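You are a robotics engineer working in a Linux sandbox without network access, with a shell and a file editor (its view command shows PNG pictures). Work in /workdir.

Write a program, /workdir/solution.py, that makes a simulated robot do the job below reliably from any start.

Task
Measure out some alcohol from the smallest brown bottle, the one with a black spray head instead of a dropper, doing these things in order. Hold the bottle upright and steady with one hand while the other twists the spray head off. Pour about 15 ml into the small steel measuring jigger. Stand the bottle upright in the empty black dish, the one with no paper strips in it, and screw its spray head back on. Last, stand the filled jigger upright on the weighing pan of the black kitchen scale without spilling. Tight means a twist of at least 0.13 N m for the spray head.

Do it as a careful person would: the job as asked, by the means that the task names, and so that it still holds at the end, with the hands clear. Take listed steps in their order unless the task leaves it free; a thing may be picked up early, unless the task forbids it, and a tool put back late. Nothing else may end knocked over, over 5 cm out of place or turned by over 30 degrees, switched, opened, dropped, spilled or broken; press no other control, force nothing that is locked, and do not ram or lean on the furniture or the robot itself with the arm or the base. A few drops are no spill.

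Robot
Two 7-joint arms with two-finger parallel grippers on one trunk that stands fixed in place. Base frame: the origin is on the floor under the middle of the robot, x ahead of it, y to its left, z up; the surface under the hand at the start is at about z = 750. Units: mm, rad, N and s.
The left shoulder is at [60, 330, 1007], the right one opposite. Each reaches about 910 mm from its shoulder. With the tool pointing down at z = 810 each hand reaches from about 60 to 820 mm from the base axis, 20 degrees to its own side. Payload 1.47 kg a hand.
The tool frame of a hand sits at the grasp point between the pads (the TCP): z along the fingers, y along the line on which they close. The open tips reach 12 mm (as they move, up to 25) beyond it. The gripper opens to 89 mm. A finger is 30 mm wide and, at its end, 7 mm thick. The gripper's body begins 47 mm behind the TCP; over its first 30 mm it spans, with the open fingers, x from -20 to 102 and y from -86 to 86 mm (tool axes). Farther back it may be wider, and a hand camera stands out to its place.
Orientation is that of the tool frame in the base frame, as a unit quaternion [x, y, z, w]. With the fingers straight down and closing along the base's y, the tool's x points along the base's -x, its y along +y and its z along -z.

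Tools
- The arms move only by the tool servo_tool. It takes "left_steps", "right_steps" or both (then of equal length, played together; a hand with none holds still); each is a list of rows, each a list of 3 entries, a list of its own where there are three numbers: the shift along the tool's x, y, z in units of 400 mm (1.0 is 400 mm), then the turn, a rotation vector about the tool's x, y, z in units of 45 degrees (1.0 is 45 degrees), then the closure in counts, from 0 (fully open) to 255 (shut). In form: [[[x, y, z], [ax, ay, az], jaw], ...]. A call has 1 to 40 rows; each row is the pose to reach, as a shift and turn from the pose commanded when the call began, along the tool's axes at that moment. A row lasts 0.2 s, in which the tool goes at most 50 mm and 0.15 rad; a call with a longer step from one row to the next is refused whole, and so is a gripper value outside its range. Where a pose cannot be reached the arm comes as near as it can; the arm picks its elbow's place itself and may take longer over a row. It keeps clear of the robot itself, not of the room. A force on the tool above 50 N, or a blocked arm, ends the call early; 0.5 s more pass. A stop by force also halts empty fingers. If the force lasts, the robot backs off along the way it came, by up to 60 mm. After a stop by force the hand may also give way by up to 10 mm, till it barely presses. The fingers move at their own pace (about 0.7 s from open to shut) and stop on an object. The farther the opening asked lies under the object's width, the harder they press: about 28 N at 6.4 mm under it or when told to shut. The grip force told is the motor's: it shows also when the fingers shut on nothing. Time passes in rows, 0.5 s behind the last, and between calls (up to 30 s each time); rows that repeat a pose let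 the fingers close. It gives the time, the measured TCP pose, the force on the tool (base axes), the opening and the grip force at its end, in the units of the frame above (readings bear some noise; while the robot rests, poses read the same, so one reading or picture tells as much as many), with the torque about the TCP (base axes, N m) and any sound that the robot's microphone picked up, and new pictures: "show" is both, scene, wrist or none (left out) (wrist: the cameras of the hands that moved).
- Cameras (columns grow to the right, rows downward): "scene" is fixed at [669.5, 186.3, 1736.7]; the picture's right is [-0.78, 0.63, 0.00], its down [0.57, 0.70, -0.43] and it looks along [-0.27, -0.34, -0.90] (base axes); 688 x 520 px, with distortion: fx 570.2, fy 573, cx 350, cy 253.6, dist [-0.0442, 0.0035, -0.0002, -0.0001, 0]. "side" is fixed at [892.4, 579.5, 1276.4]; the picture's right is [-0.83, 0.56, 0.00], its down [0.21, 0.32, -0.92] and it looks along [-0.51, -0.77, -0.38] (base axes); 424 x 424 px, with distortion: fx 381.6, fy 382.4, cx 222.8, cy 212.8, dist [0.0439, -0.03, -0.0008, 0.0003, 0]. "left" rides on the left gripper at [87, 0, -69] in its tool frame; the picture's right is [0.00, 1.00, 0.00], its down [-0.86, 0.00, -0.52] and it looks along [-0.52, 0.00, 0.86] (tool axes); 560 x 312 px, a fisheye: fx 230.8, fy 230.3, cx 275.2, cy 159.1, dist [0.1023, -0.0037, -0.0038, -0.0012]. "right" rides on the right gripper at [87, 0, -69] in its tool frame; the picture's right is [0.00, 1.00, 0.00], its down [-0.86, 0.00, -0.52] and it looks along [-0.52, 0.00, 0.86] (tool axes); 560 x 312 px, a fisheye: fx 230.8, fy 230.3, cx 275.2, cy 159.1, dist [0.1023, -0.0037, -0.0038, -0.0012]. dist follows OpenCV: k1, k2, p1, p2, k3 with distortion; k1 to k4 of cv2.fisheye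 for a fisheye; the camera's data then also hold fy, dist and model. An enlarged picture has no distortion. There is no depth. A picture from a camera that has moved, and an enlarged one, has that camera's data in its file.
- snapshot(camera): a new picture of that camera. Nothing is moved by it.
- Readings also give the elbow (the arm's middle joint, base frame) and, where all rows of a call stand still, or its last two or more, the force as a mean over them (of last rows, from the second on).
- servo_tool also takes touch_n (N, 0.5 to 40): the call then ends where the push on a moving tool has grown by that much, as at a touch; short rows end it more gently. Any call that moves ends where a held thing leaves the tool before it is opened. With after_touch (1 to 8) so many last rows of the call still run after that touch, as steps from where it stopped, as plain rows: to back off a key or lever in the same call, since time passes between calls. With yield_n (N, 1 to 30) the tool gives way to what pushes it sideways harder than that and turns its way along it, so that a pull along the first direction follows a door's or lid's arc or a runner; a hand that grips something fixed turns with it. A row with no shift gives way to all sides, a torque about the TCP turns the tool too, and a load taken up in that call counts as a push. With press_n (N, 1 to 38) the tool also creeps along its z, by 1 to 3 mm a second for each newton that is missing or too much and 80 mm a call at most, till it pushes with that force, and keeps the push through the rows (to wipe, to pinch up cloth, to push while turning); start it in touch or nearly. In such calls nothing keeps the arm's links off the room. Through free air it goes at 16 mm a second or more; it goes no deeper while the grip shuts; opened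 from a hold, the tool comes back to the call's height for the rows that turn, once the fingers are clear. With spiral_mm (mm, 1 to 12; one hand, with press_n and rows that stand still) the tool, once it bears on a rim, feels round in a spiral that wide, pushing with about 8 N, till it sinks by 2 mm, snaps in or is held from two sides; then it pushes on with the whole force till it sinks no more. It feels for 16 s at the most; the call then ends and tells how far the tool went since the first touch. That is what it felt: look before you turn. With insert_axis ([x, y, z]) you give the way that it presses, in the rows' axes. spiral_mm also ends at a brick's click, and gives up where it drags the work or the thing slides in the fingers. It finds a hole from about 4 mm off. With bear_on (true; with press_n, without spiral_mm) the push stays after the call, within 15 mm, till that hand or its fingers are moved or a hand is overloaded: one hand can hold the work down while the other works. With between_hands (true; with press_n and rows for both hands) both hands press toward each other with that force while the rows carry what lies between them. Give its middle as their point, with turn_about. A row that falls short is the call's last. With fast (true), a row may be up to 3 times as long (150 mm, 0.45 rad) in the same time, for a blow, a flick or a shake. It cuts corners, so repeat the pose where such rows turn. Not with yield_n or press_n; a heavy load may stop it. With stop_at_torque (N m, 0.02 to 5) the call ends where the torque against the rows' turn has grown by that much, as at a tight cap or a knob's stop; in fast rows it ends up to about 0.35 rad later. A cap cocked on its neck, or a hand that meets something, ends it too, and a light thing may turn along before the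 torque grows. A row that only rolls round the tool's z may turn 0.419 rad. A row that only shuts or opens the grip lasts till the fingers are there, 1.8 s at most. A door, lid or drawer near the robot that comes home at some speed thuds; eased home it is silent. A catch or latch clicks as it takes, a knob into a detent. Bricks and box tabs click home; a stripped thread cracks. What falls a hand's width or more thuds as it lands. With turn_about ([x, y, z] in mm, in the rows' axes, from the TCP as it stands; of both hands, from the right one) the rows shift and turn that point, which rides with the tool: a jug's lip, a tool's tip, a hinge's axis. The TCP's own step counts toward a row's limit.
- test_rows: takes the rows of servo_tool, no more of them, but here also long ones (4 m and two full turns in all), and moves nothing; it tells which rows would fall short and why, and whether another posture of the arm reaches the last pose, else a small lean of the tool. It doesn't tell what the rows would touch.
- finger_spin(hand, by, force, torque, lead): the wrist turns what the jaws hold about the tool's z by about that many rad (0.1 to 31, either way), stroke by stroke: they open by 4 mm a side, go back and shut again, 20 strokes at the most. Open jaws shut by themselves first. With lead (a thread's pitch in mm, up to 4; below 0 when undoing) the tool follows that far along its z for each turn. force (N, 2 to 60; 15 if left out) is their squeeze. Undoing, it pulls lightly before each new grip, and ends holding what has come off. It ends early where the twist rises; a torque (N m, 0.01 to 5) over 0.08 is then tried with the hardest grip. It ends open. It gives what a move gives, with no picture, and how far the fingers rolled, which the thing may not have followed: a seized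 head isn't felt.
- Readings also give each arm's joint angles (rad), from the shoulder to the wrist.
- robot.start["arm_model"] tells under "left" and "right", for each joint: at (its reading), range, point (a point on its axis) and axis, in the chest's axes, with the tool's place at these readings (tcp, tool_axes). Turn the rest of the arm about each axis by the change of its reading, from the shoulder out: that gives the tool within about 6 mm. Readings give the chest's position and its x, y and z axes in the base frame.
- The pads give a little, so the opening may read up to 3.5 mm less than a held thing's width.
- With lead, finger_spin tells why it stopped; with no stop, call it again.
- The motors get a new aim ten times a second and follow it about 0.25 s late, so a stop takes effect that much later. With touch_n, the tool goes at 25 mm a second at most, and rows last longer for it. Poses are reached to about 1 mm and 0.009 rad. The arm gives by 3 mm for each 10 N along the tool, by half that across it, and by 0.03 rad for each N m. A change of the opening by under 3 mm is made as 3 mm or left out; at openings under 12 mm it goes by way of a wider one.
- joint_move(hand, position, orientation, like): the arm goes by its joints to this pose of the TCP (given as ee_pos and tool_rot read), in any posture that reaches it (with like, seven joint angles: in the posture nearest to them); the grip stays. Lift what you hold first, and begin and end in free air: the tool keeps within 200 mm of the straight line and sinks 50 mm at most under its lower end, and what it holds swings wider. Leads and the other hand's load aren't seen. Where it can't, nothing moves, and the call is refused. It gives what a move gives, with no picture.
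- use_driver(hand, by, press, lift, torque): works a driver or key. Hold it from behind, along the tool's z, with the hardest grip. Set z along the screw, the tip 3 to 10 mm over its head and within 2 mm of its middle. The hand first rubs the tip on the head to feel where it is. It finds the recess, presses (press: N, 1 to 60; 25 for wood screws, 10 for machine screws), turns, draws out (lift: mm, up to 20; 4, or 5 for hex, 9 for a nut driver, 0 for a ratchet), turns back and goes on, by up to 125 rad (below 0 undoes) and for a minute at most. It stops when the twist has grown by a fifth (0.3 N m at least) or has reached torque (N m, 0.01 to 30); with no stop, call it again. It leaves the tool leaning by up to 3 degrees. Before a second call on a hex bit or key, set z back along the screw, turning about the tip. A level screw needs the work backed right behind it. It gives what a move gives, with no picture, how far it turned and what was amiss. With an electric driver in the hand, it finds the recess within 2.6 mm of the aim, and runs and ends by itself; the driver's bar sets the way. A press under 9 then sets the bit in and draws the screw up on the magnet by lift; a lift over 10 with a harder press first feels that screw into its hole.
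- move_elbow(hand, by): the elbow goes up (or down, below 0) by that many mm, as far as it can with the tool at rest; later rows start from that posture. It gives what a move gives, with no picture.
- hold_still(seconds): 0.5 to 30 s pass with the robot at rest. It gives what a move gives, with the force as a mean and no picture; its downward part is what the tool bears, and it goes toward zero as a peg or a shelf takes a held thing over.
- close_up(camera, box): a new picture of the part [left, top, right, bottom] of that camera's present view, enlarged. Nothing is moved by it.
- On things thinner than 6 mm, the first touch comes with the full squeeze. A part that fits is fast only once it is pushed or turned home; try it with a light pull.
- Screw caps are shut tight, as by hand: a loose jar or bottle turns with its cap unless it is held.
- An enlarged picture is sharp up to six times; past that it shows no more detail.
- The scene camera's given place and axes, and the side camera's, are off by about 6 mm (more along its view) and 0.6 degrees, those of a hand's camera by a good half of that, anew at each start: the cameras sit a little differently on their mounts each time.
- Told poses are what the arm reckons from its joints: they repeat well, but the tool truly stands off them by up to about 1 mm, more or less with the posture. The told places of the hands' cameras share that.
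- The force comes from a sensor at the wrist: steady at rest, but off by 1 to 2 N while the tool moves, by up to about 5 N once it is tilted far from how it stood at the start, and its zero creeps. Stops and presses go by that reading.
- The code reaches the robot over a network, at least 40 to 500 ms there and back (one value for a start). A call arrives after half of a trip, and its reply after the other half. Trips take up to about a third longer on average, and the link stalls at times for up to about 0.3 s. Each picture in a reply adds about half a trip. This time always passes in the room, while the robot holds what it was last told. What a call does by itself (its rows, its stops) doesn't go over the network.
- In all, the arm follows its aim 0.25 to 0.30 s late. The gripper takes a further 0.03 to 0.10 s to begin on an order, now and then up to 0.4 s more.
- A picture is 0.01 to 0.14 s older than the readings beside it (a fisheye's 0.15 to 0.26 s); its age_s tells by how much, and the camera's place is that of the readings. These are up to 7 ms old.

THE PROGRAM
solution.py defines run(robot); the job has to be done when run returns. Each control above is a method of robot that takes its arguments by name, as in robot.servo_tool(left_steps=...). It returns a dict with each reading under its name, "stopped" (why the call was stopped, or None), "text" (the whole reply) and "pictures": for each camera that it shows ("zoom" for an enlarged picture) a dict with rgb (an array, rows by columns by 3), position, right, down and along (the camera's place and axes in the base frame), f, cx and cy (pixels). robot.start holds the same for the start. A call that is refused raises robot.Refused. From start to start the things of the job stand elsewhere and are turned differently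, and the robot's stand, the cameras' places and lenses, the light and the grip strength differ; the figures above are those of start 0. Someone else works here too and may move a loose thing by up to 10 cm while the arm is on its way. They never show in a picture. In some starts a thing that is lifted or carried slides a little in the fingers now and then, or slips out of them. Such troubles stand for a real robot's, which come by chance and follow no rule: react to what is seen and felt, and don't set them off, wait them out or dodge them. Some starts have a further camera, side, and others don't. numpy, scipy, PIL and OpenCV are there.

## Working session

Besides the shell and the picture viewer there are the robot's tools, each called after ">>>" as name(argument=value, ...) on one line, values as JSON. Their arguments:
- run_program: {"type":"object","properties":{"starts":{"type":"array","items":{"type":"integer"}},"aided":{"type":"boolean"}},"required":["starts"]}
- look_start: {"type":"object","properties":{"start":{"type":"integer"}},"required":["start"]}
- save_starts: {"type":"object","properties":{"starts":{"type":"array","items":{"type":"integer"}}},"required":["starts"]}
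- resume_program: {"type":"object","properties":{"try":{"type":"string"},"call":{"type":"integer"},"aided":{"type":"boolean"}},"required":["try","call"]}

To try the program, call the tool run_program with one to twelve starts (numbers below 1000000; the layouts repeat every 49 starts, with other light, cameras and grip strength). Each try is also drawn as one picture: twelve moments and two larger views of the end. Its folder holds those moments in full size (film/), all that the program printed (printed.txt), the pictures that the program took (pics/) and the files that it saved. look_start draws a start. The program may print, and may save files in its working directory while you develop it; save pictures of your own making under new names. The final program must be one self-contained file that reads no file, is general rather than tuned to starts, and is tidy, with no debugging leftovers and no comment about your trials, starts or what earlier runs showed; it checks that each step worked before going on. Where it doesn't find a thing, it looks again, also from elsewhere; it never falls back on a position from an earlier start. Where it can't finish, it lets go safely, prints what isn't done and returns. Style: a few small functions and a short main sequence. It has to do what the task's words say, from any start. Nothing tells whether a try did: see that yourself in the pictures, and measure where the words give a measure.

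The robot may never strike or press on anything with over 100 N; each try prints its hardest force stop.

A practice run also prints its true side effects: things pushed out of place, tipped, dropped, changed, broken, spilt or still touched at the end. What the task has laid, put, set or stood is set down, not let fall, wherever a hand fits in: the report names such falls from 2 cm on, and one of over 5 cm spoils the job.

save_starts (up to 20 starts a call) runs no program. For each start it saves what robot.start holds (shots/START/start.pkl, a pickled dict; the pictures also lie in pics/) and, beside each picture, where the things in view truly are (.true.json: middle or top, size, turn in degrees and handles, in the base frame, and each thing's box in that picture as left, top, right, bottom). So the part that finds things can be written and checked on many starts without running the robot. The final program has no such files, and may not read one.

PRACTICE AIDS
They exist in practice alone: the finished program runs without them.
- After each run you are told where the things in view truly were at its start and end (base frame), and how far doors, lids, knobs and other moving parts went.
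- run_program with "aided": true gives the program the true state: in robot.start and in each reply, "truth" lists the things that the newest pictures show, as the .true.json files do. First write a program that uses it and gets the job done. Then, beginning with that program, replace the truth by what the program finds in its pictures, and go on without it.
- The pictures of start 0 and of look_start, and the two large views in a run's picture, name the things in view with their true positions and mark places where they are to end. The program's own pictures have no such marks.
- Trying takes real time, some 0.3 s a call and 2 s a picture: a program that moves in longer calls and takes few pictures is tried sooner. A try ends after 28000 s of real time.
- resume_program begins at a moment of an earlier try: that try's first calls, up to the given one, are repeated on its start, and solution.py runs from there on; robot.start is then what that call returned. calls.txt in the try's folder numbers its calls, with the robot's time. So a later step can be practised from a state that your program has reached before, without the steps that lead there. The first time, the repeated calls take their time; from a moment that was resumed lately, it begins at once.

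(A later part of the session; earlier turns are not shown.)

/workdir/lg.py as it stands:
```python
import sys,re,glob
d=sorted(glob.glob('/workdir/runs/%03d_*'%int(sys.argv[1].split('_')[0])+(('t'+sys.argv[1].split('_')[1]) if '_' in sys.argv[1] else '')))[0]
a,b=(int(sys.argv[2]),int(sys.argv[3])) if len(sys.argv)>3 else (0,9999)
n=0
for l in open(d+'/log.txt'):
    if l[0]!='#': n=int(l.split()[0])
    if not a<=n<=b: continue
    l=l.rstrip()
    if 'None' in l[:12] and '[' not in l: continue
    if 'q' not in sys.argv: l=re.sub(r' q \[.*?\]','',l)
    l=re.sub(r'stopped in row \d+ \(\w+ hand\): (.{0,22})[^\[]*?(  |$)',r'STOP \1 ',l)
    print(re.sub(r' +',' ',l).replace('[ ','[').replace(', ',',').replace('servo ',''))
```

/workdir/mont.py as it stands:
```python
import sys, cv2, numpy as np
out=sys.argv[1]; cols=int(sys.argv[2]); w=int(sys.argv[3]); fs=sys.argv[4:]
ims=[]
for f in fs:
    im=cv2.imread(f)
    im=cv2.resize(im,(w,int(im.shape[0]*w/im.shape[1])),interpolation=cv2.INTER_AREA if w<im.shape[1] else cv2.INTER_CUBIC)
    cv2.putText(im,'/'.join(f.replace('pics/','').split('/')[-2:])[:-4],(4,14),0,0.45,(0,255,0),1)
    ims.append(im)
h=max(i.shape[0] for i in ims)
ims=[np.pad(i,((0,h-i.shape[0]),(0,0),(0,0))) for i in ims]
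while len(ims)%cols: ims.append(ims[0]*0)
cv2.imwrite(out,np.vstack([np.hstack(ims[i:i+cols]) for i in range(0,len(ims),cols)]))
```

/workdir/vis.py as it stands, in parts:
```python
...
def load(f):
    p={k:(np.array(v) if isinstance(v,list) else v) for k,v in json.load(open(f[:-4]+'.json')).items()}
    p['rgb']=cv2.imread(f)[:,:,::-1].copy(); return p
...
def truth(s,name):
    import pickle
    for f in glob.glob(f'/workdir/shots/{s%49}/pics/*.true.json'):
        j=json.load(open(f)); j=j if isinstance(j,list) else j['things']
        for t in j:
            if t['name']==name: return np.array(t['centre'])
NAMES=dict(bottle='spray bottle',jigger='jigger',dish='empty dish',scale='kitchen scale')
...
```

```bash
cd /workdir; python lg.py 29_0 20 100 | cut -c1-230; echo; python lg.py 29_4 20 100 | cut -c1-230
```

```text
20 58.2 r [556.2 -69.5 788.7 -5.7 29.9] F [-1.4 -0.3 0.7] Tz 0.07 w 30.4 STOP the force on the tool jigger[562,-70,750,0,152]
21 59.7 r [556.2 -69.5 788.7 -5.7 29.9] F [-1.2 -0.5 0.4] Tz 0.07 w 60.5
22 61.8 r [477.4 -62.4 863.7 -5.6 29.8] F [-1.1 -0.1 0.5] Tz 0.01 w 60.5
23 63.0 r [478.4 -62.4 863.4 -5.1 29.9] F [-1.2 -0.3 0.9] Tz 0.04 w 88.8
# sight jigger 0.74 0.44 [560. -71. 750. 0.] | true [562,-70,750,0,152]
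26 65.3 r [503.6 -64. 1009.6 -5.6 30.2] F [-1.5 -0.4 0.1] Tz 0.05 w 88.8
# take bottle ((1.08 left -14.26) (0.57 right 36.11)) | true [725,-194,750,0,-50]
27 70.5 r joint [674.9 -232.6 997.8 36.1 15. ] F [-1.5 -0.4 0.5] Tz -0.11 w 88.8
28 72.1 r [651.3 -250.2 844.6 36.2 15. ] F [-1.2 -0.3 0.7] Tz -0.08 w 88.8
# sight bottle 0.79 0.58 [724. -196. 750. 0.] | true [725,-194,750,0,-50]
31 73.8 r [651.4 -250. 844.9 36.1 15.2] F [-1.2 -0.1 0.7] Tz -0.11 w 62.1
32 75.9 r [717.8 -199.7 792.7 36. 14.7] F [-1.3 -0.5 0.3] Tz -0.07 w 62.1
33 77.4 r [717.7 -199.8 792.5 36.1 14.6] F [-0.9 -0.4 0.6] Tz -0.06 w 37.3
34 80.8 r [717.8 -199.9 899.4 36.1 15. ] F [-1.4 -0.4 -0.4] Tz -0.09 w 0.0 STOP the held thing left th bottle[691,-148,744,90,39] head[684,-139,754,90,39]
35 82.7 r [717.7 -199.7 899.5 36.1 15. ] F [-1.3 -0.5 -0.1] Tz -0.07 w 88.8 bottle[691,-148,745,91,40] head[683,-139,754,91,40]
36 84.3 r [644.4 -252.4 939.8 36.1 14.9] F [-1.3 -0.9 0.2] Tz -0.03 w 88.8
37 85.6 r [665.5 -239.1 997.5 36.1 15. ] F [-1.6 -0.6 0.6] Tz -0.09 w 88.8
# take bottle ((1.08 left 4.36) (0.36 right 35.81)) | true [691,-148,745,91,40]
38 87.3 r joint [664.3 -238.2 998.3 35.7 14.9] F [-1.5 -0.8 0.7] Tz -0.04 w 88.8
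39 88.9 r [640.6 -254.9 844.9 35.7 14.9] F [-1.9 -0.9 0.8] Tz -0.07 w 88.8
# sight bottle 0.39 0.23 [703.7 -281.7 750. 0. ] | true [691,-148,745,91,40]
42 91.1 r [664.3 -238.3 997.7 36. 15.4] F [-1.3 -0.7 0.3] Tz -0.04 w 88.8
# take bottle ((inf left -72.15) (0.49 right 28.89)) | true [691,-148,745,91,40]
43 93.3 r joint [646.2 -313.8 997.2 29. 14.8] F [-1.5 -0.5 0.4] Tz -0.06 w 88.8
44 94.9 r [620. -327.2 845.1 28.9 14.9] F [-1.3 -0.6 0.5] Tz -0.02 w 88.8
# sight bottle 0.43 0.26 [662.7 -407.2 750. 0. ] | true [691,-148,745,91,40]
47 97.0 r [646.9 -313. 998.3 28.9 15.4] F [-1.4 -0.4 0.2] Tz -0.08 w 88.8
# take bottle ((inf left -79.34) (0.94 right 17.30)) | true [691,-148,745,91,40]
48 99.9 r joint [601. -425.9 997.8 17.4 14.8] F [-1.6 -0.5 0.4] Tz 0.0 w 88.8
49 102.4 r [571.3 -437. 845.5 17.3 15.1] F [-1.6 -0.5 0.6] Tz -0.01 w 88.8
# sight bottle 0.44 0.21 [719.2 -421.7 750. 0. ] | true [691,-148,745,91,40]
52 104.5 r [600. -426.9 997.8 17.2 15.3] F [-1.6 -0.3 0.3] Tz -0.04 w 88.8
# take bottle ((inf left -77.36) (1.13 right 16.68)) | true [691,-148,745,91,40]
53 106.8 r joint [656.3 -440.7 998.4 16.8 15.1] F [-1.6 -0.5 0.5] Tz 0.0 w 88.8
54 108.5 r [629.1 -449.7 844.4 16.7 15. ] F [-1.6 -0.3 0.6] Tz -0.03 w 88.8
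# sight bottle 0.38 0.21 [689.2 -519.7 750. 0. ] | true [691,-148,745,91,40]
57 110.6 r [655.9 -439.8 998. 16.7 15. ] F [-1.4 -0.6 0.5] Tz 0.01 w 88.8
# FAILED could not take the bottle

20 65.0 l [539.1 -65.7 787.4 -70.4 30.2] F [-0.7 1.2 0.9] Tz 0.05 w 30.8 STOP the force on the tool jigger[540,-73,750,0,-113]
21 66.7 l [539.1 -65.7 787.5 -70.4 30.2] F [-0.9 1.3 0.7] Tz 0.06 w 60.4
22 69.1 l [512.3 8.4 862.8 -70.5 30. ] F [-0.3 1.4 0.8] Tz -0.03 w 60.4
23 70.6 l [512.4 8.3 862.7 -70.3 30. ] F [-0.5 1.5 0.9] Tz -0.01 w 88.8
# sight jigger 0.77 0.50 [541. -70.5 750. 0. ] | true [540,-73,750,0,-113]
26 73.5 l [521.2 -17. 1009.7 -70.4 29.8] F [-0.7 2. 1. ] Tz 0.0 w 88.8
# take bottle ((0.90 left 26.51) (0.78 right 52.00)) | true [725,-94,750,0,-50]
27 78.2 l joint [400.1 519.3 1099.9 -40.1 65.2] F [0. 0.1 0.5] Tz -0.01 w 88.8
28 82.2 r joint [685.6 -146.1 998.3 52.3 14.9] F [-0.3 -0.4 0.8] Tz -0.01 w 88.8
29 84.1 r [667.6 -168.8 844.1 51.9 14.9] F [-0.2 -0.2 1. ] Tz 0.0 w 88.8
# sight bottle 0.78 0.45 [727. -90.5 750. 0. ] | true [725,-94,750,0,-50]
32 86.8 r [667.7 -168.8 844.6 51.8 14.9] F [-0.4 -0.2 1. ] Tz -0.02 w 62.0
33 89.1 r [721.9 -96.9 791.7 51.8 14.9] F [-0.6 -0.6 0.8] Tz -0.02 w 62.0
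34 90.9 r [722. -96.5 792.3 51.9 15.3] F [-0.3 -0.5 3.5] Tz 0.0 w 36.4
35 94.9 r [721.1 -96.2 917.2 51.8 15.3] F [-0.5 -0.8 0.8] Tz 0.02 w 0.0 STOP the held thing left th bottle[771,-127,745,91,-123] head[781,-133,754,91,-123]
36 97.0 r [721.2 -96.3 917.4 51.8 15.3] F [-0.4 -0.5 0.9] Tz -0.01 w 88.8 bottle[771,-128,745,91,-124] head[781,-134,754,91,-124]
37 98.9 r [665.6 -167.2 956.8 51.8 15.3] F [-0.3 -0.9 1.2] Tz 0.04 w 88.8
38 100.4 r [680.6 -147.6 997.7 51.9 15.2] F [-0.4 -0.6 1. ] Tz -0.01 w 88.8
# take bottle ((0.74 left 26.19) (0.57 right 51.96)) | true [771,-128,745,91,-124]
39 102.8 r joint [680.6 -147.7 997.7 51.8 15.1] F [-0.5 -0.6 1.1] Tz -0.01 w 88.8
40 104.7 r [662.6 -170.8 844.6 51.8 15.1] F [-0.1 -0.7 1.1] Tz 0.04 w 88.8
# sight bottle 0.36 0.24 [721.2 -197.3 750. 0. ] | true [771,-128,745,91,-124]
43 107.7 r [680.9 -148.4 998.3 52.3 14.9] F [-0.3 -0.5 1. ] Tz 0.0 w 88.8
# take bottle ((0.72 left 3.48) (0.95 right 43.84)) | true [771,-128,745,91,-124]
44 111.2 r joint [399.9 -520.3 1099.8 40. 64.9] F [-0.4 0. 0.3] Tz -0.03 w 88.8
45 116.8 l joint [655.8 -200.9 997.8 3.6 15.2] F [-0.4 1. 0.8] Tz -0.15 w 88.8
46 118.8 l [627.3 -202.5 844.9 3.2 14.8] F [-0.1 0.9 1.1] Tz -0.13 w 88.8
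# sight bottle 0.43 0.22 [675.7 -294.3 750. 0. ] | true [771,-128,745,91,-124]
49 121.8 l [655.9 -201.6 997.8 3.6 15. ] F [-0.2 0.9 0.8] Tz -0.15 w 88.8
# take bottle ((0.66 left -21.55) (1.18 right 42.19)) | true [771,-128,745,91,-124]
50 124.5 l joint [614.8 -269.9 997.5 -21.5 15. ] F [-0.5 1.2 0.7] Tz -0.15 w 88.8
51 127.3 l [587.1 -259.2 846.5 -21.4 14.9] F [-0.6 1.7 0.9] Tz -0.2 w 88.8
# sight bottle 0.37 0.26 [694.7 -327.8 750. 0. ] | true [771,-128,745,91,-124]
54 130.4 l [615.1 -270.1 997.2 -21.5 15. ] F [-0.8 0.9 1.1] Tz -0.09 w 88.8
# take bottle ((inf left -74.64) (1.25 right 39.07)) | true [771,-128,745,91,-124]
55 135.4 l joint [399.9 519.6 1100.2 -40. 65. ] F [0.2 0. 1. ] Tz -0.01 w 88.8
56 138.1 r joint [643.4 -368.3 997. 39.3 14.9] F [-1.1 -1. 1.3] Tz 0.01 w 88.8
57 139.9 r [621.5 -388.6 845.9 38.9 15. ] F [-0.7 -0.6 0.8] Tz 0.0 w 88.8
# sight bottle 0.40 0.20 [735.2 -362.3 750. 0. ] | true [771,-128,745,91,-124]
60 142.9 r [643.6 -368. 998.1 39. 15.1] F [-0.8 -0.6 0.8] Tz -0.02 w 88.8
# FAILED could not take the bottle
```

```bash
cd /workdir && python lg.py 29_2 0 100 | cut -c1-230; for s in 1 3 5; do echo == $s; python lg.py 29_$s 0 100 | grep -E "^#|^4[6-9]|^5" | cut -c1-230; done
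```

```text
1 4.7 l joint [449.8 190.2 1099.8 -0.2 74.8] F [-0.2 -0.3 -0.2] Tz 0.02 w 88.8
3 7.0 l [540. 189.9 1029.6 0.5 35.3] F [-0.2 -0.6 -0.4] Tz 0.1 w 88.8
5 11.6 r joint [450.1 -189.7 1099.7 0. 74.9] F [-0.1 0.4 0.3] Tz -0.02 w 88.8
7 13.8 r [539.8 -191. 1030. -0.1 35. ] F [-0.4 0.2 0.3] Tz -0.06 w 88.8 head[725,-144,760,0,-50]
# search bottle ((0.45 [726. -144. 750. 0.]) (0.29 [990. -424. 750. 0.]) (0.26 [854. 260. 750. 0.])) | true [725,-144,750,0,-50]
# search jigger ((0.34 [842. 256. 750. 0.]) (0.30 [762. -200. 750. 0.]) (0.27 [722. 98. 750. 0.])) | true [723,97,750,0,-90]
# search dish ((0.60 [267. -135. 750. 0.]) (0.31 [849. 288. 750. 0.]) (0.25 [432. 177. 750. 0.])) | true [260,-138,750,0,-125]
# search scale ((0.70 [372. 132. 750. 0.]) (0.39 [396. 108. 750. 90.]) (0.30 [192. -102. 750. -54.])) | true [370,130,750,0,-90]
# take jigger ((0.68 left 53.64) (inf right 8.23)) | true [723,97,750,0,-90]
9 38.9 r joint [400.4 -519.9 1099.9 40.1 64.8] F [0.2 0. 0.4] Tz 0.01 w 88.8
10 41.6 l joint [808.5 210.2 1008.1 53.7 30.2] F [0.1 0.1 -0.6] Tz 0.01 w 88.8
11 43.3 l [793.5 190.9 863.9 53.7 30. ] F [0.1 0.2 -0.6] Tz -0.01 w 88.8
# sight jigger 0.62 0.25 [840. 259. 750. 0.] | true [723,97,750,0,-90]
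14 45.4 l [793.5 191. 863.9 53.6 30.1] F [0.1 0.1 -0.4] Tz 0.0 w 60.0
15 47.6 l [837.4 256. 789.3 53.6 29.6] F [-0.5 -0.4 0.1] Tz 0.01 w 60.0
16 49.1 l [837.2 255.9 789. 53.6 29.6] F [0.1 0.3 -0.4] Tz -0.01 w 0.0
17 50.8 l [837.1 255.7 788.8 53.6 29.6] F [0.1 0.2 -0.4] Tz 0.0 w 88.8
18 52.5 l [793.8 189.8 863.7 53.7 30.1] F [0.2 0.2 -0.5] Tz 0.01 w 88.8
19 54.3 l [807.8 211.2 1008.4 53.5 29.9] F [0.3 0.1 -0.2] Tz 0.02 w 88.8
# take jigger ((0.56 left 53.85) (inf right 8.44)) | true [723,97,750,0,-90]
20 56.5 l joint [807.2 214.2 1008.2 53.6 30. ] F [0.3 0.1 -0.6] Tz 0.02 w 88.8
21 58.2 l [790.5 191.8 863.9 54.2 30. ] F [0.1 0.2 -0.6] Tz -0.01 w 88.8
# sight jigger 0.53 0.24 [759. 184. 750. 0.] | true [723,97,750,0,-90]
24 60.6 l [806.7 214. 1009. 54. 30.1] F [0.4 0. -0.3] Tz 0.04 w 88.8
# take jigger ((0.56 left 47.25) (0.47 right 64.75)) | true [723,97,750,0,-90]
25 65.5 l joint [399.7 519.1 1099.4 -40.3 64.8] F [-0.3 -0.4 0. ] Tz 0.05 w 88.8
26 68.8 r joint [735.1 132.8 1008.3 64.7 29.7] F [0.7 0.5 0.5] Tz 0.05 w 88.8
27 70.8 r [723.1 109.3 863. 64.8 30. ] F [0. -0.2 0.3] Tz 0.0 w 88.8
# sight jigger 0.55 0.39 [747.5 95.5 750. 0. ] | true [723,97,750,0,-90]
30 73.2 r [735.8 133.2 1009.3 64.6 30.2] F [0.3 0.6 0. ] Tz -0.01 w 88.8
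# take jigger ((0.46 left 23.22) (0.19 right 61.96)) | true [723,97,750,0,-90]
31 76.8 r joint [721.2 47.1 1008.3 62.1 30. ] F [0. 0.3 0.3] Tz -0.02 w 88.8
32 79.3 r [707.9 22.2 863.8 61.8 30.2] F [0.2 0.2 0.3] Tz 0.0 w 88.8
# sight jigger 0.52 0.35 [724. 99.5 750. 0. ] | true [723,97,750,0,-90]
35 81.7 r [720.7 45.7 1009.2 61.8 29.9] F [-0.1 0.1 0. ] Tz -0.03 w 88.8
# FAILED could not take the jigger
== 1
5 10.6 r joint [449.9 -189.9 1100.3 0.3 74.8] F [0. -0.1 0.2] Tz 0.0 w 88.7
# search bottle ((0.59 [778. -142. 750. 0.]) (0.28 [978. -438. 750. 0.]) (0.27 [944. 322. 750. 0.])) | true [775,-144,750,0,-50]
# search jigger ((0.44 [774. 100. 750. 0.]) (0.29 [882. 254. 750. 0.]) (0.26 [980. -448. 750. 0.])) | true [773,98,750,0,-90]
# search dish ((0.62 [468. -342. 750. 0.]) (0.30 [882. 285. 750. 0.]) (0.09 [753. -405. 750. 0.])) | true [465,-346,750,0,-38]
# search scale ((0.76 [420. 132. 750. 0.]) (0.48 [444. 108. 750. 90.]) (0.48 [444. 108. 750. -90.])) | true [420,130,750,0,-90]
# take jigger ((0.47 left 29.57) (0.38 right 27.20)) | true [773,98,750,0,-90]
# sight jigger 0.62 0.43 [772. 98. 750. 0.] | true [773,98,750,0,-90]
# put jigger [500. -80. 750. 0.] 0.10 -14.15 | true [773,98,875,0,-90]
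# sight jigger 0.76 0.45 [499.5 -79. 750. 0. ] | true [500,-80,750,0,-129]
# take bottle ((0.59 left -62.41) (0.52 right 34.49)) | true [775,-144,750,0,-50]
# sight bottle 0.89 0.48 [774.5 -143.5 750. 0. ] | true [775,-144,750,0,-50]
# put bottle [620. -30. 750. 0.] 0.13 82.61 | true [774,-144,875,0,-49]
# sight bottle 0.87 0.51 [621. -25.5 750. 0. ] | true [620,-30,750,0,3]
# take bottle ((0.45 left 9.69)) | true [620,-30,750,0,3]
46 114.1 l [527.6 -42.1 846.1 9.7 14.8] F [-1.4 0. -0.3] Tz -0.04 w 88.7
# sight bottle 0.86 0.55 [625.5 -29.5 750. 0. ] | true [620,-30,750,0,3]
49 116.1 l [528. -42.8 848. 9.9 15. ] F [-1.2 -0.4 2.4] Tz -0.06 w 61.9 jigger[503,-69,750,4,-125]
50 118.2 l [617.2 -38.3 808.5 8.9 18.9] F [-6.6 -0.7 27.7] Tz 0.01 w 61.9 jigger[541,-57,745,91,-93]
# FAILED the left hand could not go where it should
== 3
5 13.3 r joint [449.9 -190.3 1099.6 -0.2 74.9] F [-0.3 1.7 0.2] Tz -0.06 w 88.8
# search bottle ((0.56 [774. -92. 750. 0.]) (0.26 [854. 326. 750. 0.]) (0.23 [896. 308. 750. 0.])) | true [775,-94,750,0,-50]
# search jigger ((0.44 [850. -12. 750. 0.]) (0.28 [882. 302. 750. 0.]) (0.24 [380. -156. 750. 0.])) | true [851,-11,750,0,-1]
# search dish ((0.76 [393. -210. 750. 0.]) (0.33 [885. 333. 750. 0.]) (0.20 [480. 216. 750. 0.])) | true [390,-209,750,0,-6]
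# search scale ((0.78 [420. 180. 750. 0.]) (0.44 [444. 156. 750. 90.]) (0.44 [444. 156. 750. -90.])) | true [420,180,750,0,-90]
# take jigger ((0.53 left -20.14) (0.66 right -18.61)) | true [851,-11,750,0,-1]
# sight jigger 0.68 0.40 [850. -11.5 750. 0. ] | true [851,-11,750,0,-1]
# put jigger [500. -50. 750. 0.] 0.07 -1.23 | true [851,-12,875,0,-1]
# sight jigger 0.72 0.45 [500.5 -51.5 750. 0. ] | true [501,-51,750,0,18]
# take bottle ((0.71 left -56.16) (0.42 right 38.25)) | true [775,-94,750,0,-50]
# sight bottle 0.83 0.56 [774.5 -92.5 750. 0. ] | true [775,-94,750,0,-50]
# put bottle [620. 0. 750. 0.] 0.13 82.93 | true [774,-93,874,0,-49]
# sight bottle 0.88 0.50 [620. 2. 750. 0.] | true [621,0,750,0,-4]
# take bottle ((0.65 right 80.64) (0.52 left 11.70)) | true [621,0,750,0,-4]
46 131.6 l joint [555.1 -11.4 997.2 12. 15. ] F [0.5 0.2 -0.3] Tz -0.02 w 88.8
47 133.6 l [527.6 -16.7 845.7 11.5 15.1] F [0.6 0.3 -0.6] Tz -0.02 w 88.8
# sight bottle 0.83 0.50 [623.5 0. 750. 0. ] | true [621,0,750,0,-4]
50 136.9 l [527.6 -16.9 846.5 11.4 15.1] F [0.5 -0.5 1.8] Tz 0.0 w 62.0 jigger[502,-45,750,0,21]
51 139.3 l [617.8 -7. 807.9 11.5 18.1] F [-1.8 0.1 26.1] Tz -0.01 w 62.0 jigger[540,-35,743,90,96]
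# FAILED the left hand could not go where it should
== 5
5 11.1 r joint [450. -189.6 1099.8 -0.2 75.2] F [-0.3 0.4 0.2] Tz -0.02 w 88.7
# search bottle ((0.55 [726. -196. 750. 0.]) (0.26 [928. -492. 750. 0.]) (0.24 [348. -100. 750. 0.])) | true [725,-194,750,0,-50]
# search jigger ((0.42 [708. 58. 750. 0.]) (0.28 [832. 202. 750. 0.]) (0.27 [764. -250. 750. 0.])) | true [707,58,750,0,-25]
# search dish ((0.71 [318. -120. 750. 0.]) (0.28 [837. 231. 750. 0.]) (0.21 [696. -468. 750. 0.])) | true [315,-119,750,0,42]
# search scale ((0.67 [372. 78. 750. 0.]) (0.37 [276. -60. 750. -90.]) (0.36 [390. 108. 750. 90.])) | true [370,80,750,0,-90]
# take jigger ((0.62 left 31.02) (0.43 right 64.21)) | true [707,58,750,0,-25]
# sight jigger 0.50 0.30 [709. 58.5 750. 0. ] | true [707,58,750,0,-25]
# put jigger [520. -110. 750. 0.] 0.12 76.86 | true [709,56,876,0,-25]
# sight jigger 0.55 0.26 [522. -112.5 750. 0. ] | true [520,-111,750,0,-12]
# take bottle ((0.68 left -63.89) (0.40 right 43.85)) | true [725,-194,750,0,-50]
# sight bottle 0.78 0.53 [726.5 -195. 750. 0. ] | true [725,-194,750,0,-50]
# put bottle [650. -70. 750. 0.] 0.14 76.17 | true [726,-195,875,0,-50]
# sight bottle 0.85 0.52 [651. -71.5 750. 0. ] | true [650,-70,750,0,-18]
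# take bottle ((0.82 left 14.95)) | true [650,-70,750,0,-18]
46 105.0 l [560.1 -96.3 845.4 14.7 15.1] F [0.5 0.2 -0.1] Tz -0.05 w 88.7
# sight bottle 0.74 0.48 [652. -70. 750. 0.] | true [650,-70,750,0,-18]
49 106.9 l [560.1 -96.2 845.7 14.6 15.1] F [0.5 0.4 -0.2] Tz -0.07 w 61.9
50 108.8 l [636.1 -84.8 837.3 14.6 18.8] F [0.1 0.4 4.1] Tz -0.09 w 61.9 STOP the force on the tool jigger[594,-103,750,0,-12]
# FAILED the left hand could not go where it should
```

```bash
cd /workdir && python mont.py v/a.png 3 620 runs/029_start2/pics/00[2-9]_*t.png runs/029_start2/pics/010_*t.png $(ls runs/029_start2/pics/*right.png | tail -1) $(ls runs/029_start2/pics/*zoom.png | tail -1) $(ls runs/029_start5/pics/0[0-2]*t.png | tail -5 | head -3)
```

```text
(no output)
```

View /workdir/v/a.png

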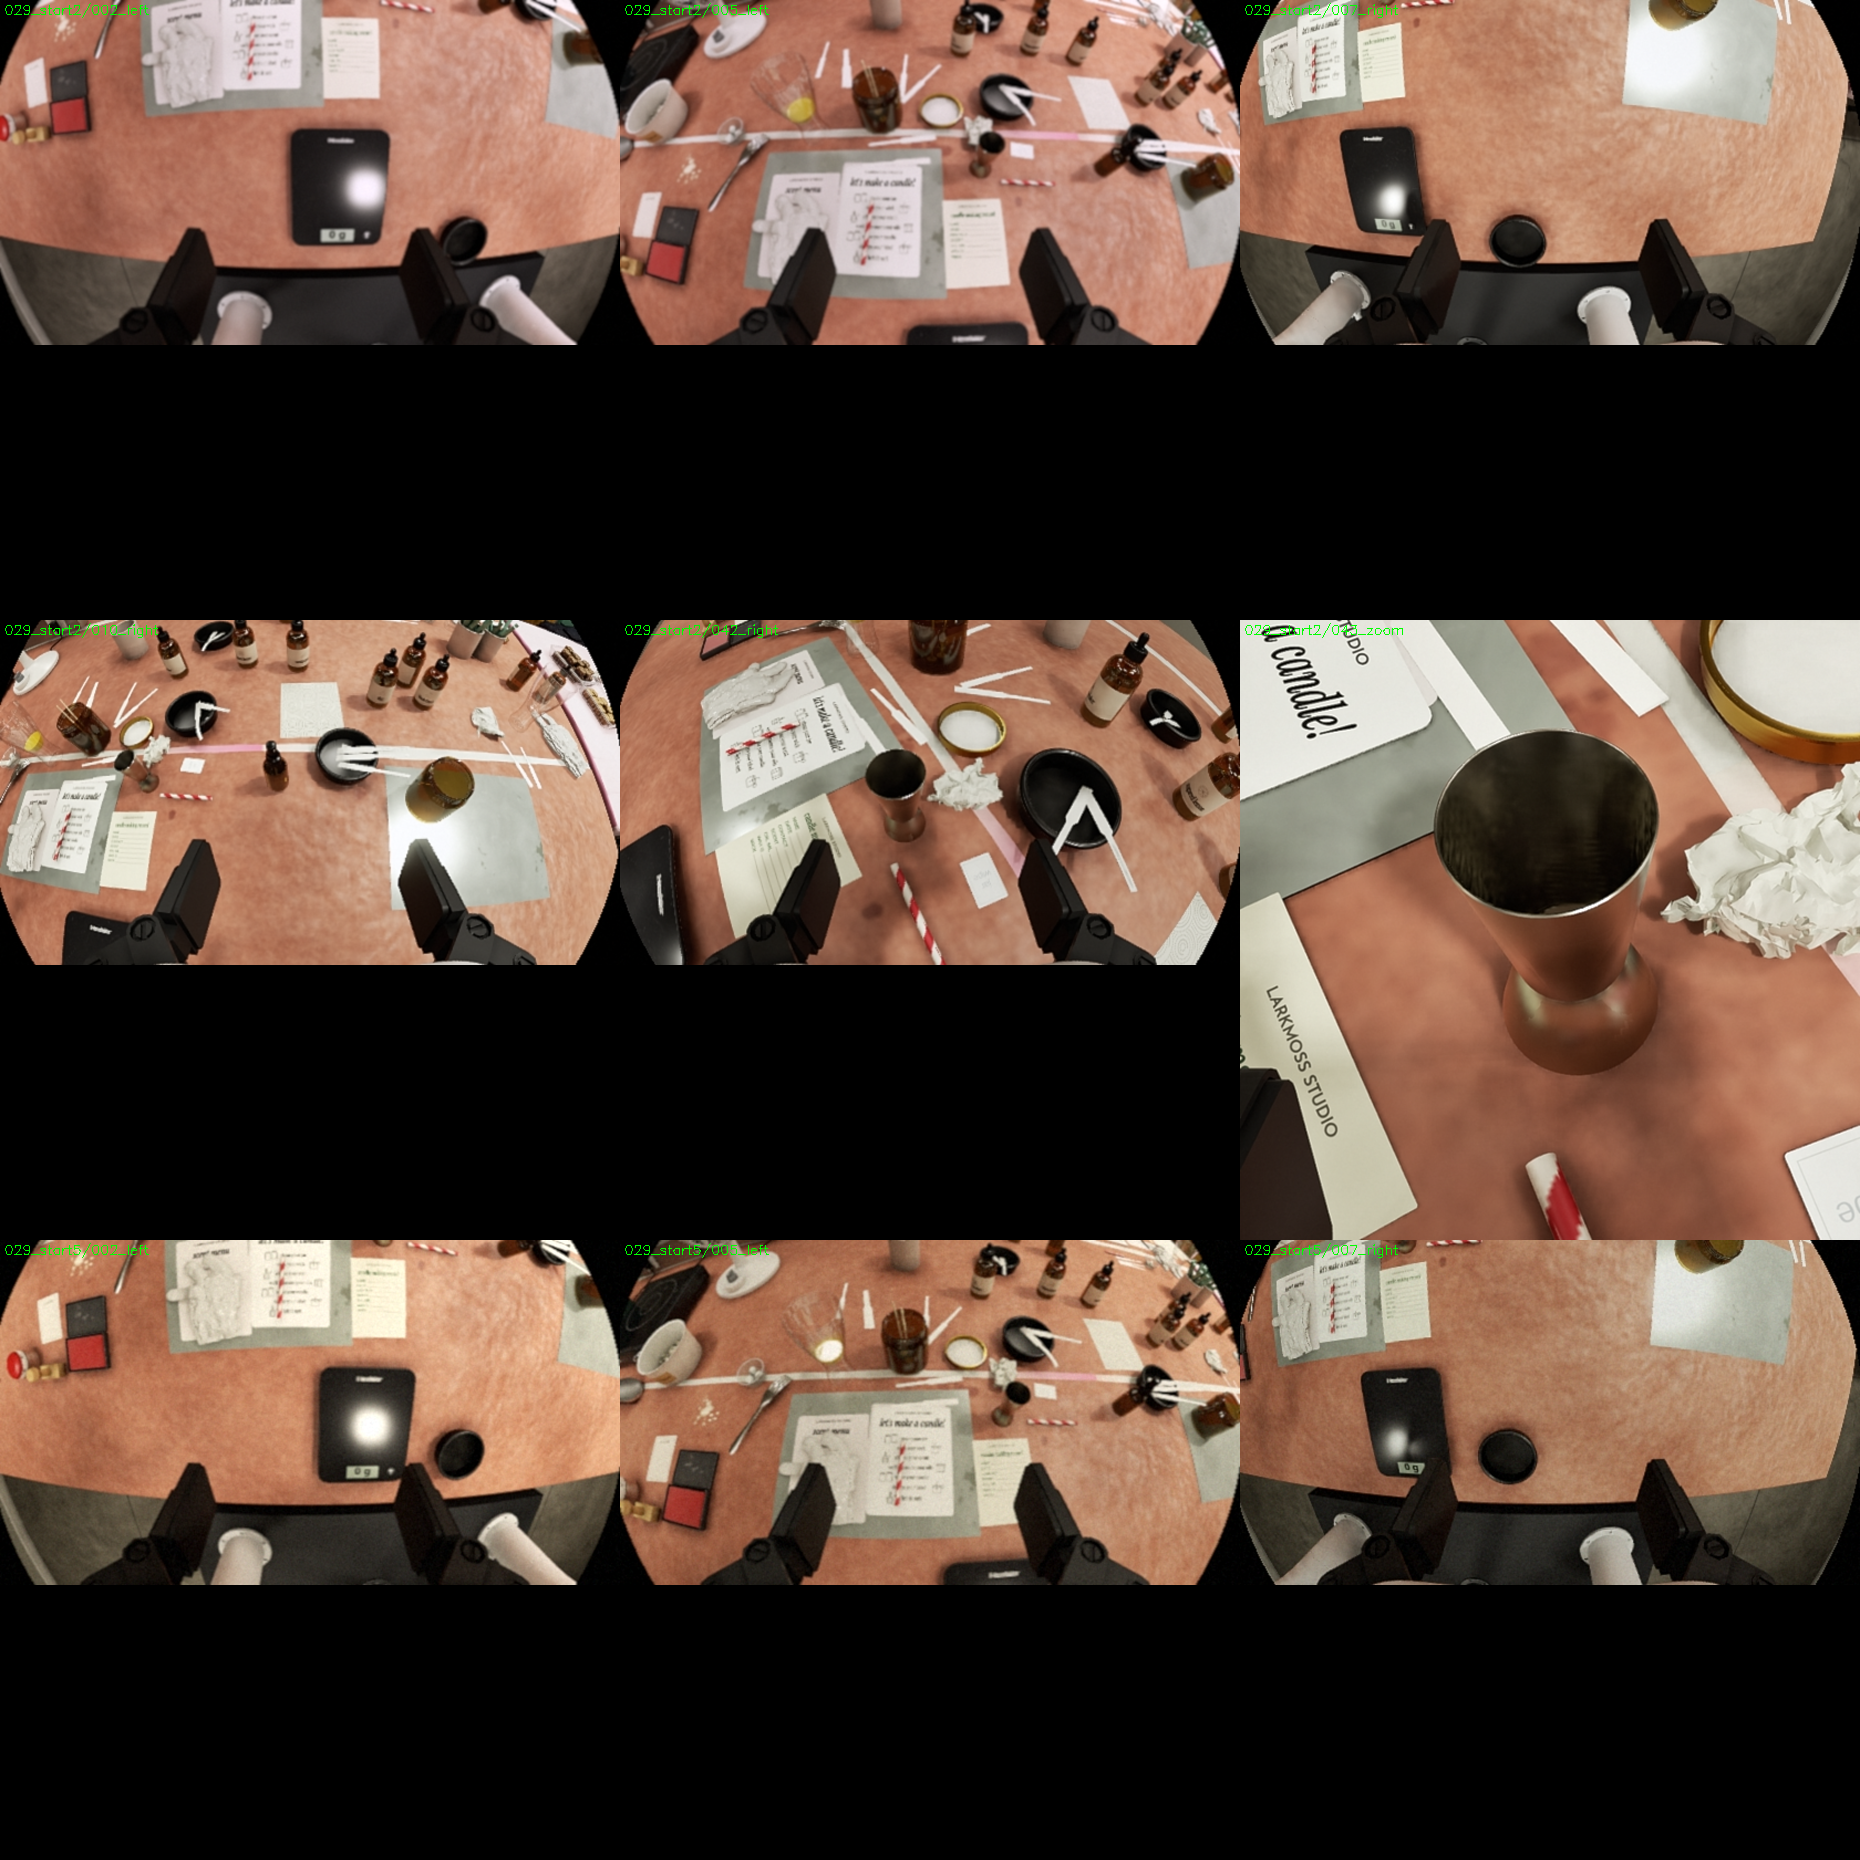

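```bash
cd /workdir && cat t3.py t5.py; python - <<'EOF'
import pickle,numpy as np
s=pickle.load(open('/workdir/shots/0/start.pkl','rb'))
print(np.round(s['arm_model']['left']['range'],2).tolist())
from vis import truth,NAMES
for i in range(40):
    try: print(i,*[truth(i,n)[:2].astype(int).tolist() if truth(i,n) is not None else None for n in NAMES.values()])
    except Exception as e: print(i,e)
EOF
```

```text
exec(open('src/a_base.py').read()+open('src/b_chain.py').read())
import pickle,time,sys
from vis import truth,NAMES
np.set_printoptions(precision=2,suppress=True,linewidth=170)
def obs(T,skip):
    o=[]
    for k,p in T.items():
        if k in skip: continue
        if k=='scale': o+=[(p[0]+a,p[1]+b,48,768) for a in(-72,0,72) for b in(-47,47)]
        else: o.append((p[0],p[1],SIZE[k][0],p[2]+SIZE[k][1]))
    return o
rng=np.random.default_rng(1)
def best(ch,keys,o):
    keys=np.array(keys); q=ch.postures(keys[0]); c=ch.cost(keys,q,o); i=c.argmin(); return c[i],i,q[i],(c<c[i]+.3).sum()
def bearing(side,p): return np.degrees(np.arctan2(p[1]-330*side,p[0]-60))
def carry(ch,side,k,a,b,o,N=1000):
    h0=bearing(side,a)+rng.uniform(-40,40,N); h1=bearing(side,b)+rng.uniform(-75,75,N)
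    c,i,q,n=best(ch,approach(k,a,h0)+[grasp(k,a,h0,CARRY),grasp(k,b,h1,CARRY)]+approach(k,b,h1)[::-1],o)
    return f'{c:.2f}({h0[i]:.0f},{h1[i]:.0f})n{n}'
for s in map(int,sys.argv[1:]):
    st=pickle.load(open(f'shots/{s}/start.pkl','rb')); C={1:Chain(st,'left'),-1:Chain(st,'right')}
    T={}
    for k in NAMES:
        p=truth(s,NAMES[k]); T[k]=None if p is None else np.array([p[0],p[1],750.,0])
    if any(v is None for v in T.values()): print(s,'missing'); continue
    t=time.time(); b=T['bottle']; D=T['dish']+[0,0,5,0]
    J=np.array([b[0]-150,b[1]+110,750,0]); B=np.array([b[0]-170,b[1]-40,750,0])
    print(s,*[(k,T[k][:2].astype(int).tolist()) for k in T])
    print('   jig',*[carry(C[h],h,'jigger',T['jigger'],J,obs(T,['jigger'])) for h in C],end='')
    T['jigger']=J
    print('  bot',*[carry(C[h],h,'bottle',b,B,obs(T,['bottle'])) for h in C],end='')
    T['bottle']=B
    for h in C:
        N=1500; a1=bearing(h,B)+rng.uniform(-75,75,N); a3=bearing(h,D)+rng.uniform(-100,100,N); a2=a1
        keys=approach('bottle',B,a1)+[grasp('bottle',B,a1,CARRY)]+[pouring(J,a2,t) for t in (0,45,75,105,75,45,0)]+[grasp('bottle',D,a3,CARRY)]+approach('bottle',D,a3)[::-1]
        c,i,q,n=best(C[h],keys,obs(T,['bottle','dish','jigger'])); tw=[]
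        for P,a in((B,a1[i]),(D,a3[i])):
            a=np.full(100,a); tw.append(best(C[-h],[grasp('head',P,a,130),grasp('head',P,a+35),grasp('head',P,a-35),grasp('head',P,a,130)],[])[0])
        print(f'  hold{h} {c:.2f}({a1[i]:.0f},{a3[i]:.0f})n{n} tw',np.array(tw),end='')
    T['bottle']=D; S=T['scale']+[15,0,18,0]
    print('  fin',*[carry(C[h],h,'jigger',J,S,obs(T,['jigger'])) for h in C],round(time.time()-t))
exec(open('solution.py').read())
from vis import load
import glob,pickle,sys
class R: pass
out=[]
for d in sys.argv[1:]:
    s=int(d.split('start')[1]); r=R(); r.start=pickle.load(open(f'shots/{s}/start.pkl','rb')); sc=Scene(r)
    views=[]
    for f in [f for f in sorted(glob.glob(d+'/pics/*t.png')) if '/000' not in f][:4]:
        p=load(f); a=sc.arms['right' in f]; v=View(p); views.append(View(p,v.axes.T@a.mount[1]@a.mount_error))
    sc.bare=np.any([sc.bare_in(v) for v in views],0)
    for k in SIZE: sc.places[k]=sc.search(k,views)
    J=sc.free_spot(); sc.places['jigger']=J; B=sc.free_spot(); print(J,B,[(a.trust,a.mount_error) for a in sc.arms])
    out.append(cv2.resize(sc.bare[::-1,::-1].astype(np.uint8)*255,None,fx=4,fy=4,interpolation=0))
cv2.imwrite('v/a.png',np.hstack(out))
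[[-3.05, 3.05], [-2.02, 2.06], [-3.05, 3.05], [-0.05, 3.16], [-3.05, 3.05], [-1.66, 3.11], [-3.05, 3.05]]
0 [725, -194] [768, -117] [425, -166] [370, 80]
1 [775, -144] [773, 98] [465, -346] [420, 130]
2 [725, -144] [723, 97] [260, -138] [370, 130]
3 [775, -94] [851, -11] [390, -209] [420, 180]
4 [725, -94] [721, -33] [393, -8] [370, 180]
5 [725, -194] [707, 58] [315, -119] [370, 80]
6 [775, -144] [801, -62] [396, -191] [420, 130]
7 [725, -94] [746, -11] [406, -218] [370, 180]
8 [725, -144] [780, -57] [331, -86] [370, 130]
9 [725, -144] [706, 121] [321, -231] [370, 130]
10 [725, -144] [723, 98] [448, -125] [370, 130]
11 [725, -94] [723, 147] [279, -245] [370, 180]
12 [725, -94] [723, 147] [274, -96] [370, 180]
13 [725, -144] [720, 130] [318, -256] [370, 130]
14 [725, -94] [721, 164] [297, 16] [370, 180]
15 [725, -144] [720, 125] [375, -123] [370, 130]
16 [725, -94] [723, 147] [336, -74] [370, 180]
17 [725, -44] [720, 222] [319, -225] [370, 230]
18 [725, -94] [723, 147] [365, -169] [370, 180]
19 [725, -44] [755, 65] [253, -188] [370, 230]
20 [725, -194] [714, 67] [406, -265] [370, 80]
21 [725, -44] [929, 229] [275, 37] [370, 230]
22 [725, -94] [748, 3] [367, -5] [370, 180]
23 [775, -94] [802, 19] [499, -121] [420, 180]
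24 [775, -144] [773, 97] [448, -267] [420, 130]
25 [725, -194] [723, 47] [365, -298] [370, 80]
26 [725, -144] [714, 127] [342, -396] [370, 130]
27 [725, -94] [714, 154] [346, -199] [370, 180]
28 [725, -94] [753, -7] [370, -304] [370, 180]
29 [725, -94] [729, 183] [352, -126] [370, 180]
30 [775, -144] [773, 97] [457, -263] [420, 130]
31 [725, -94] [785, -6] [387, -197] [370, 180]
32 [725, -144] [713, 137] [449, -238] [370, 130]
33 [725, -194] [701, 66] [251, -135] [370, 80]
34 [725, -44] [723, 197] [421, -218] [370, 230]
35 [725, -194] [787, -105] [339, -313] [370, 80]
36 [725, -144] [723, 98] [317, -275] [370, 130]
37 [725, -44] [928, 232] [299, 20] [370, 230]
38 [725, -144] [711, 126] [238, -113] [370, 130]
39 [775, -144] [803, -36] [310, -160] [420, 130]
```

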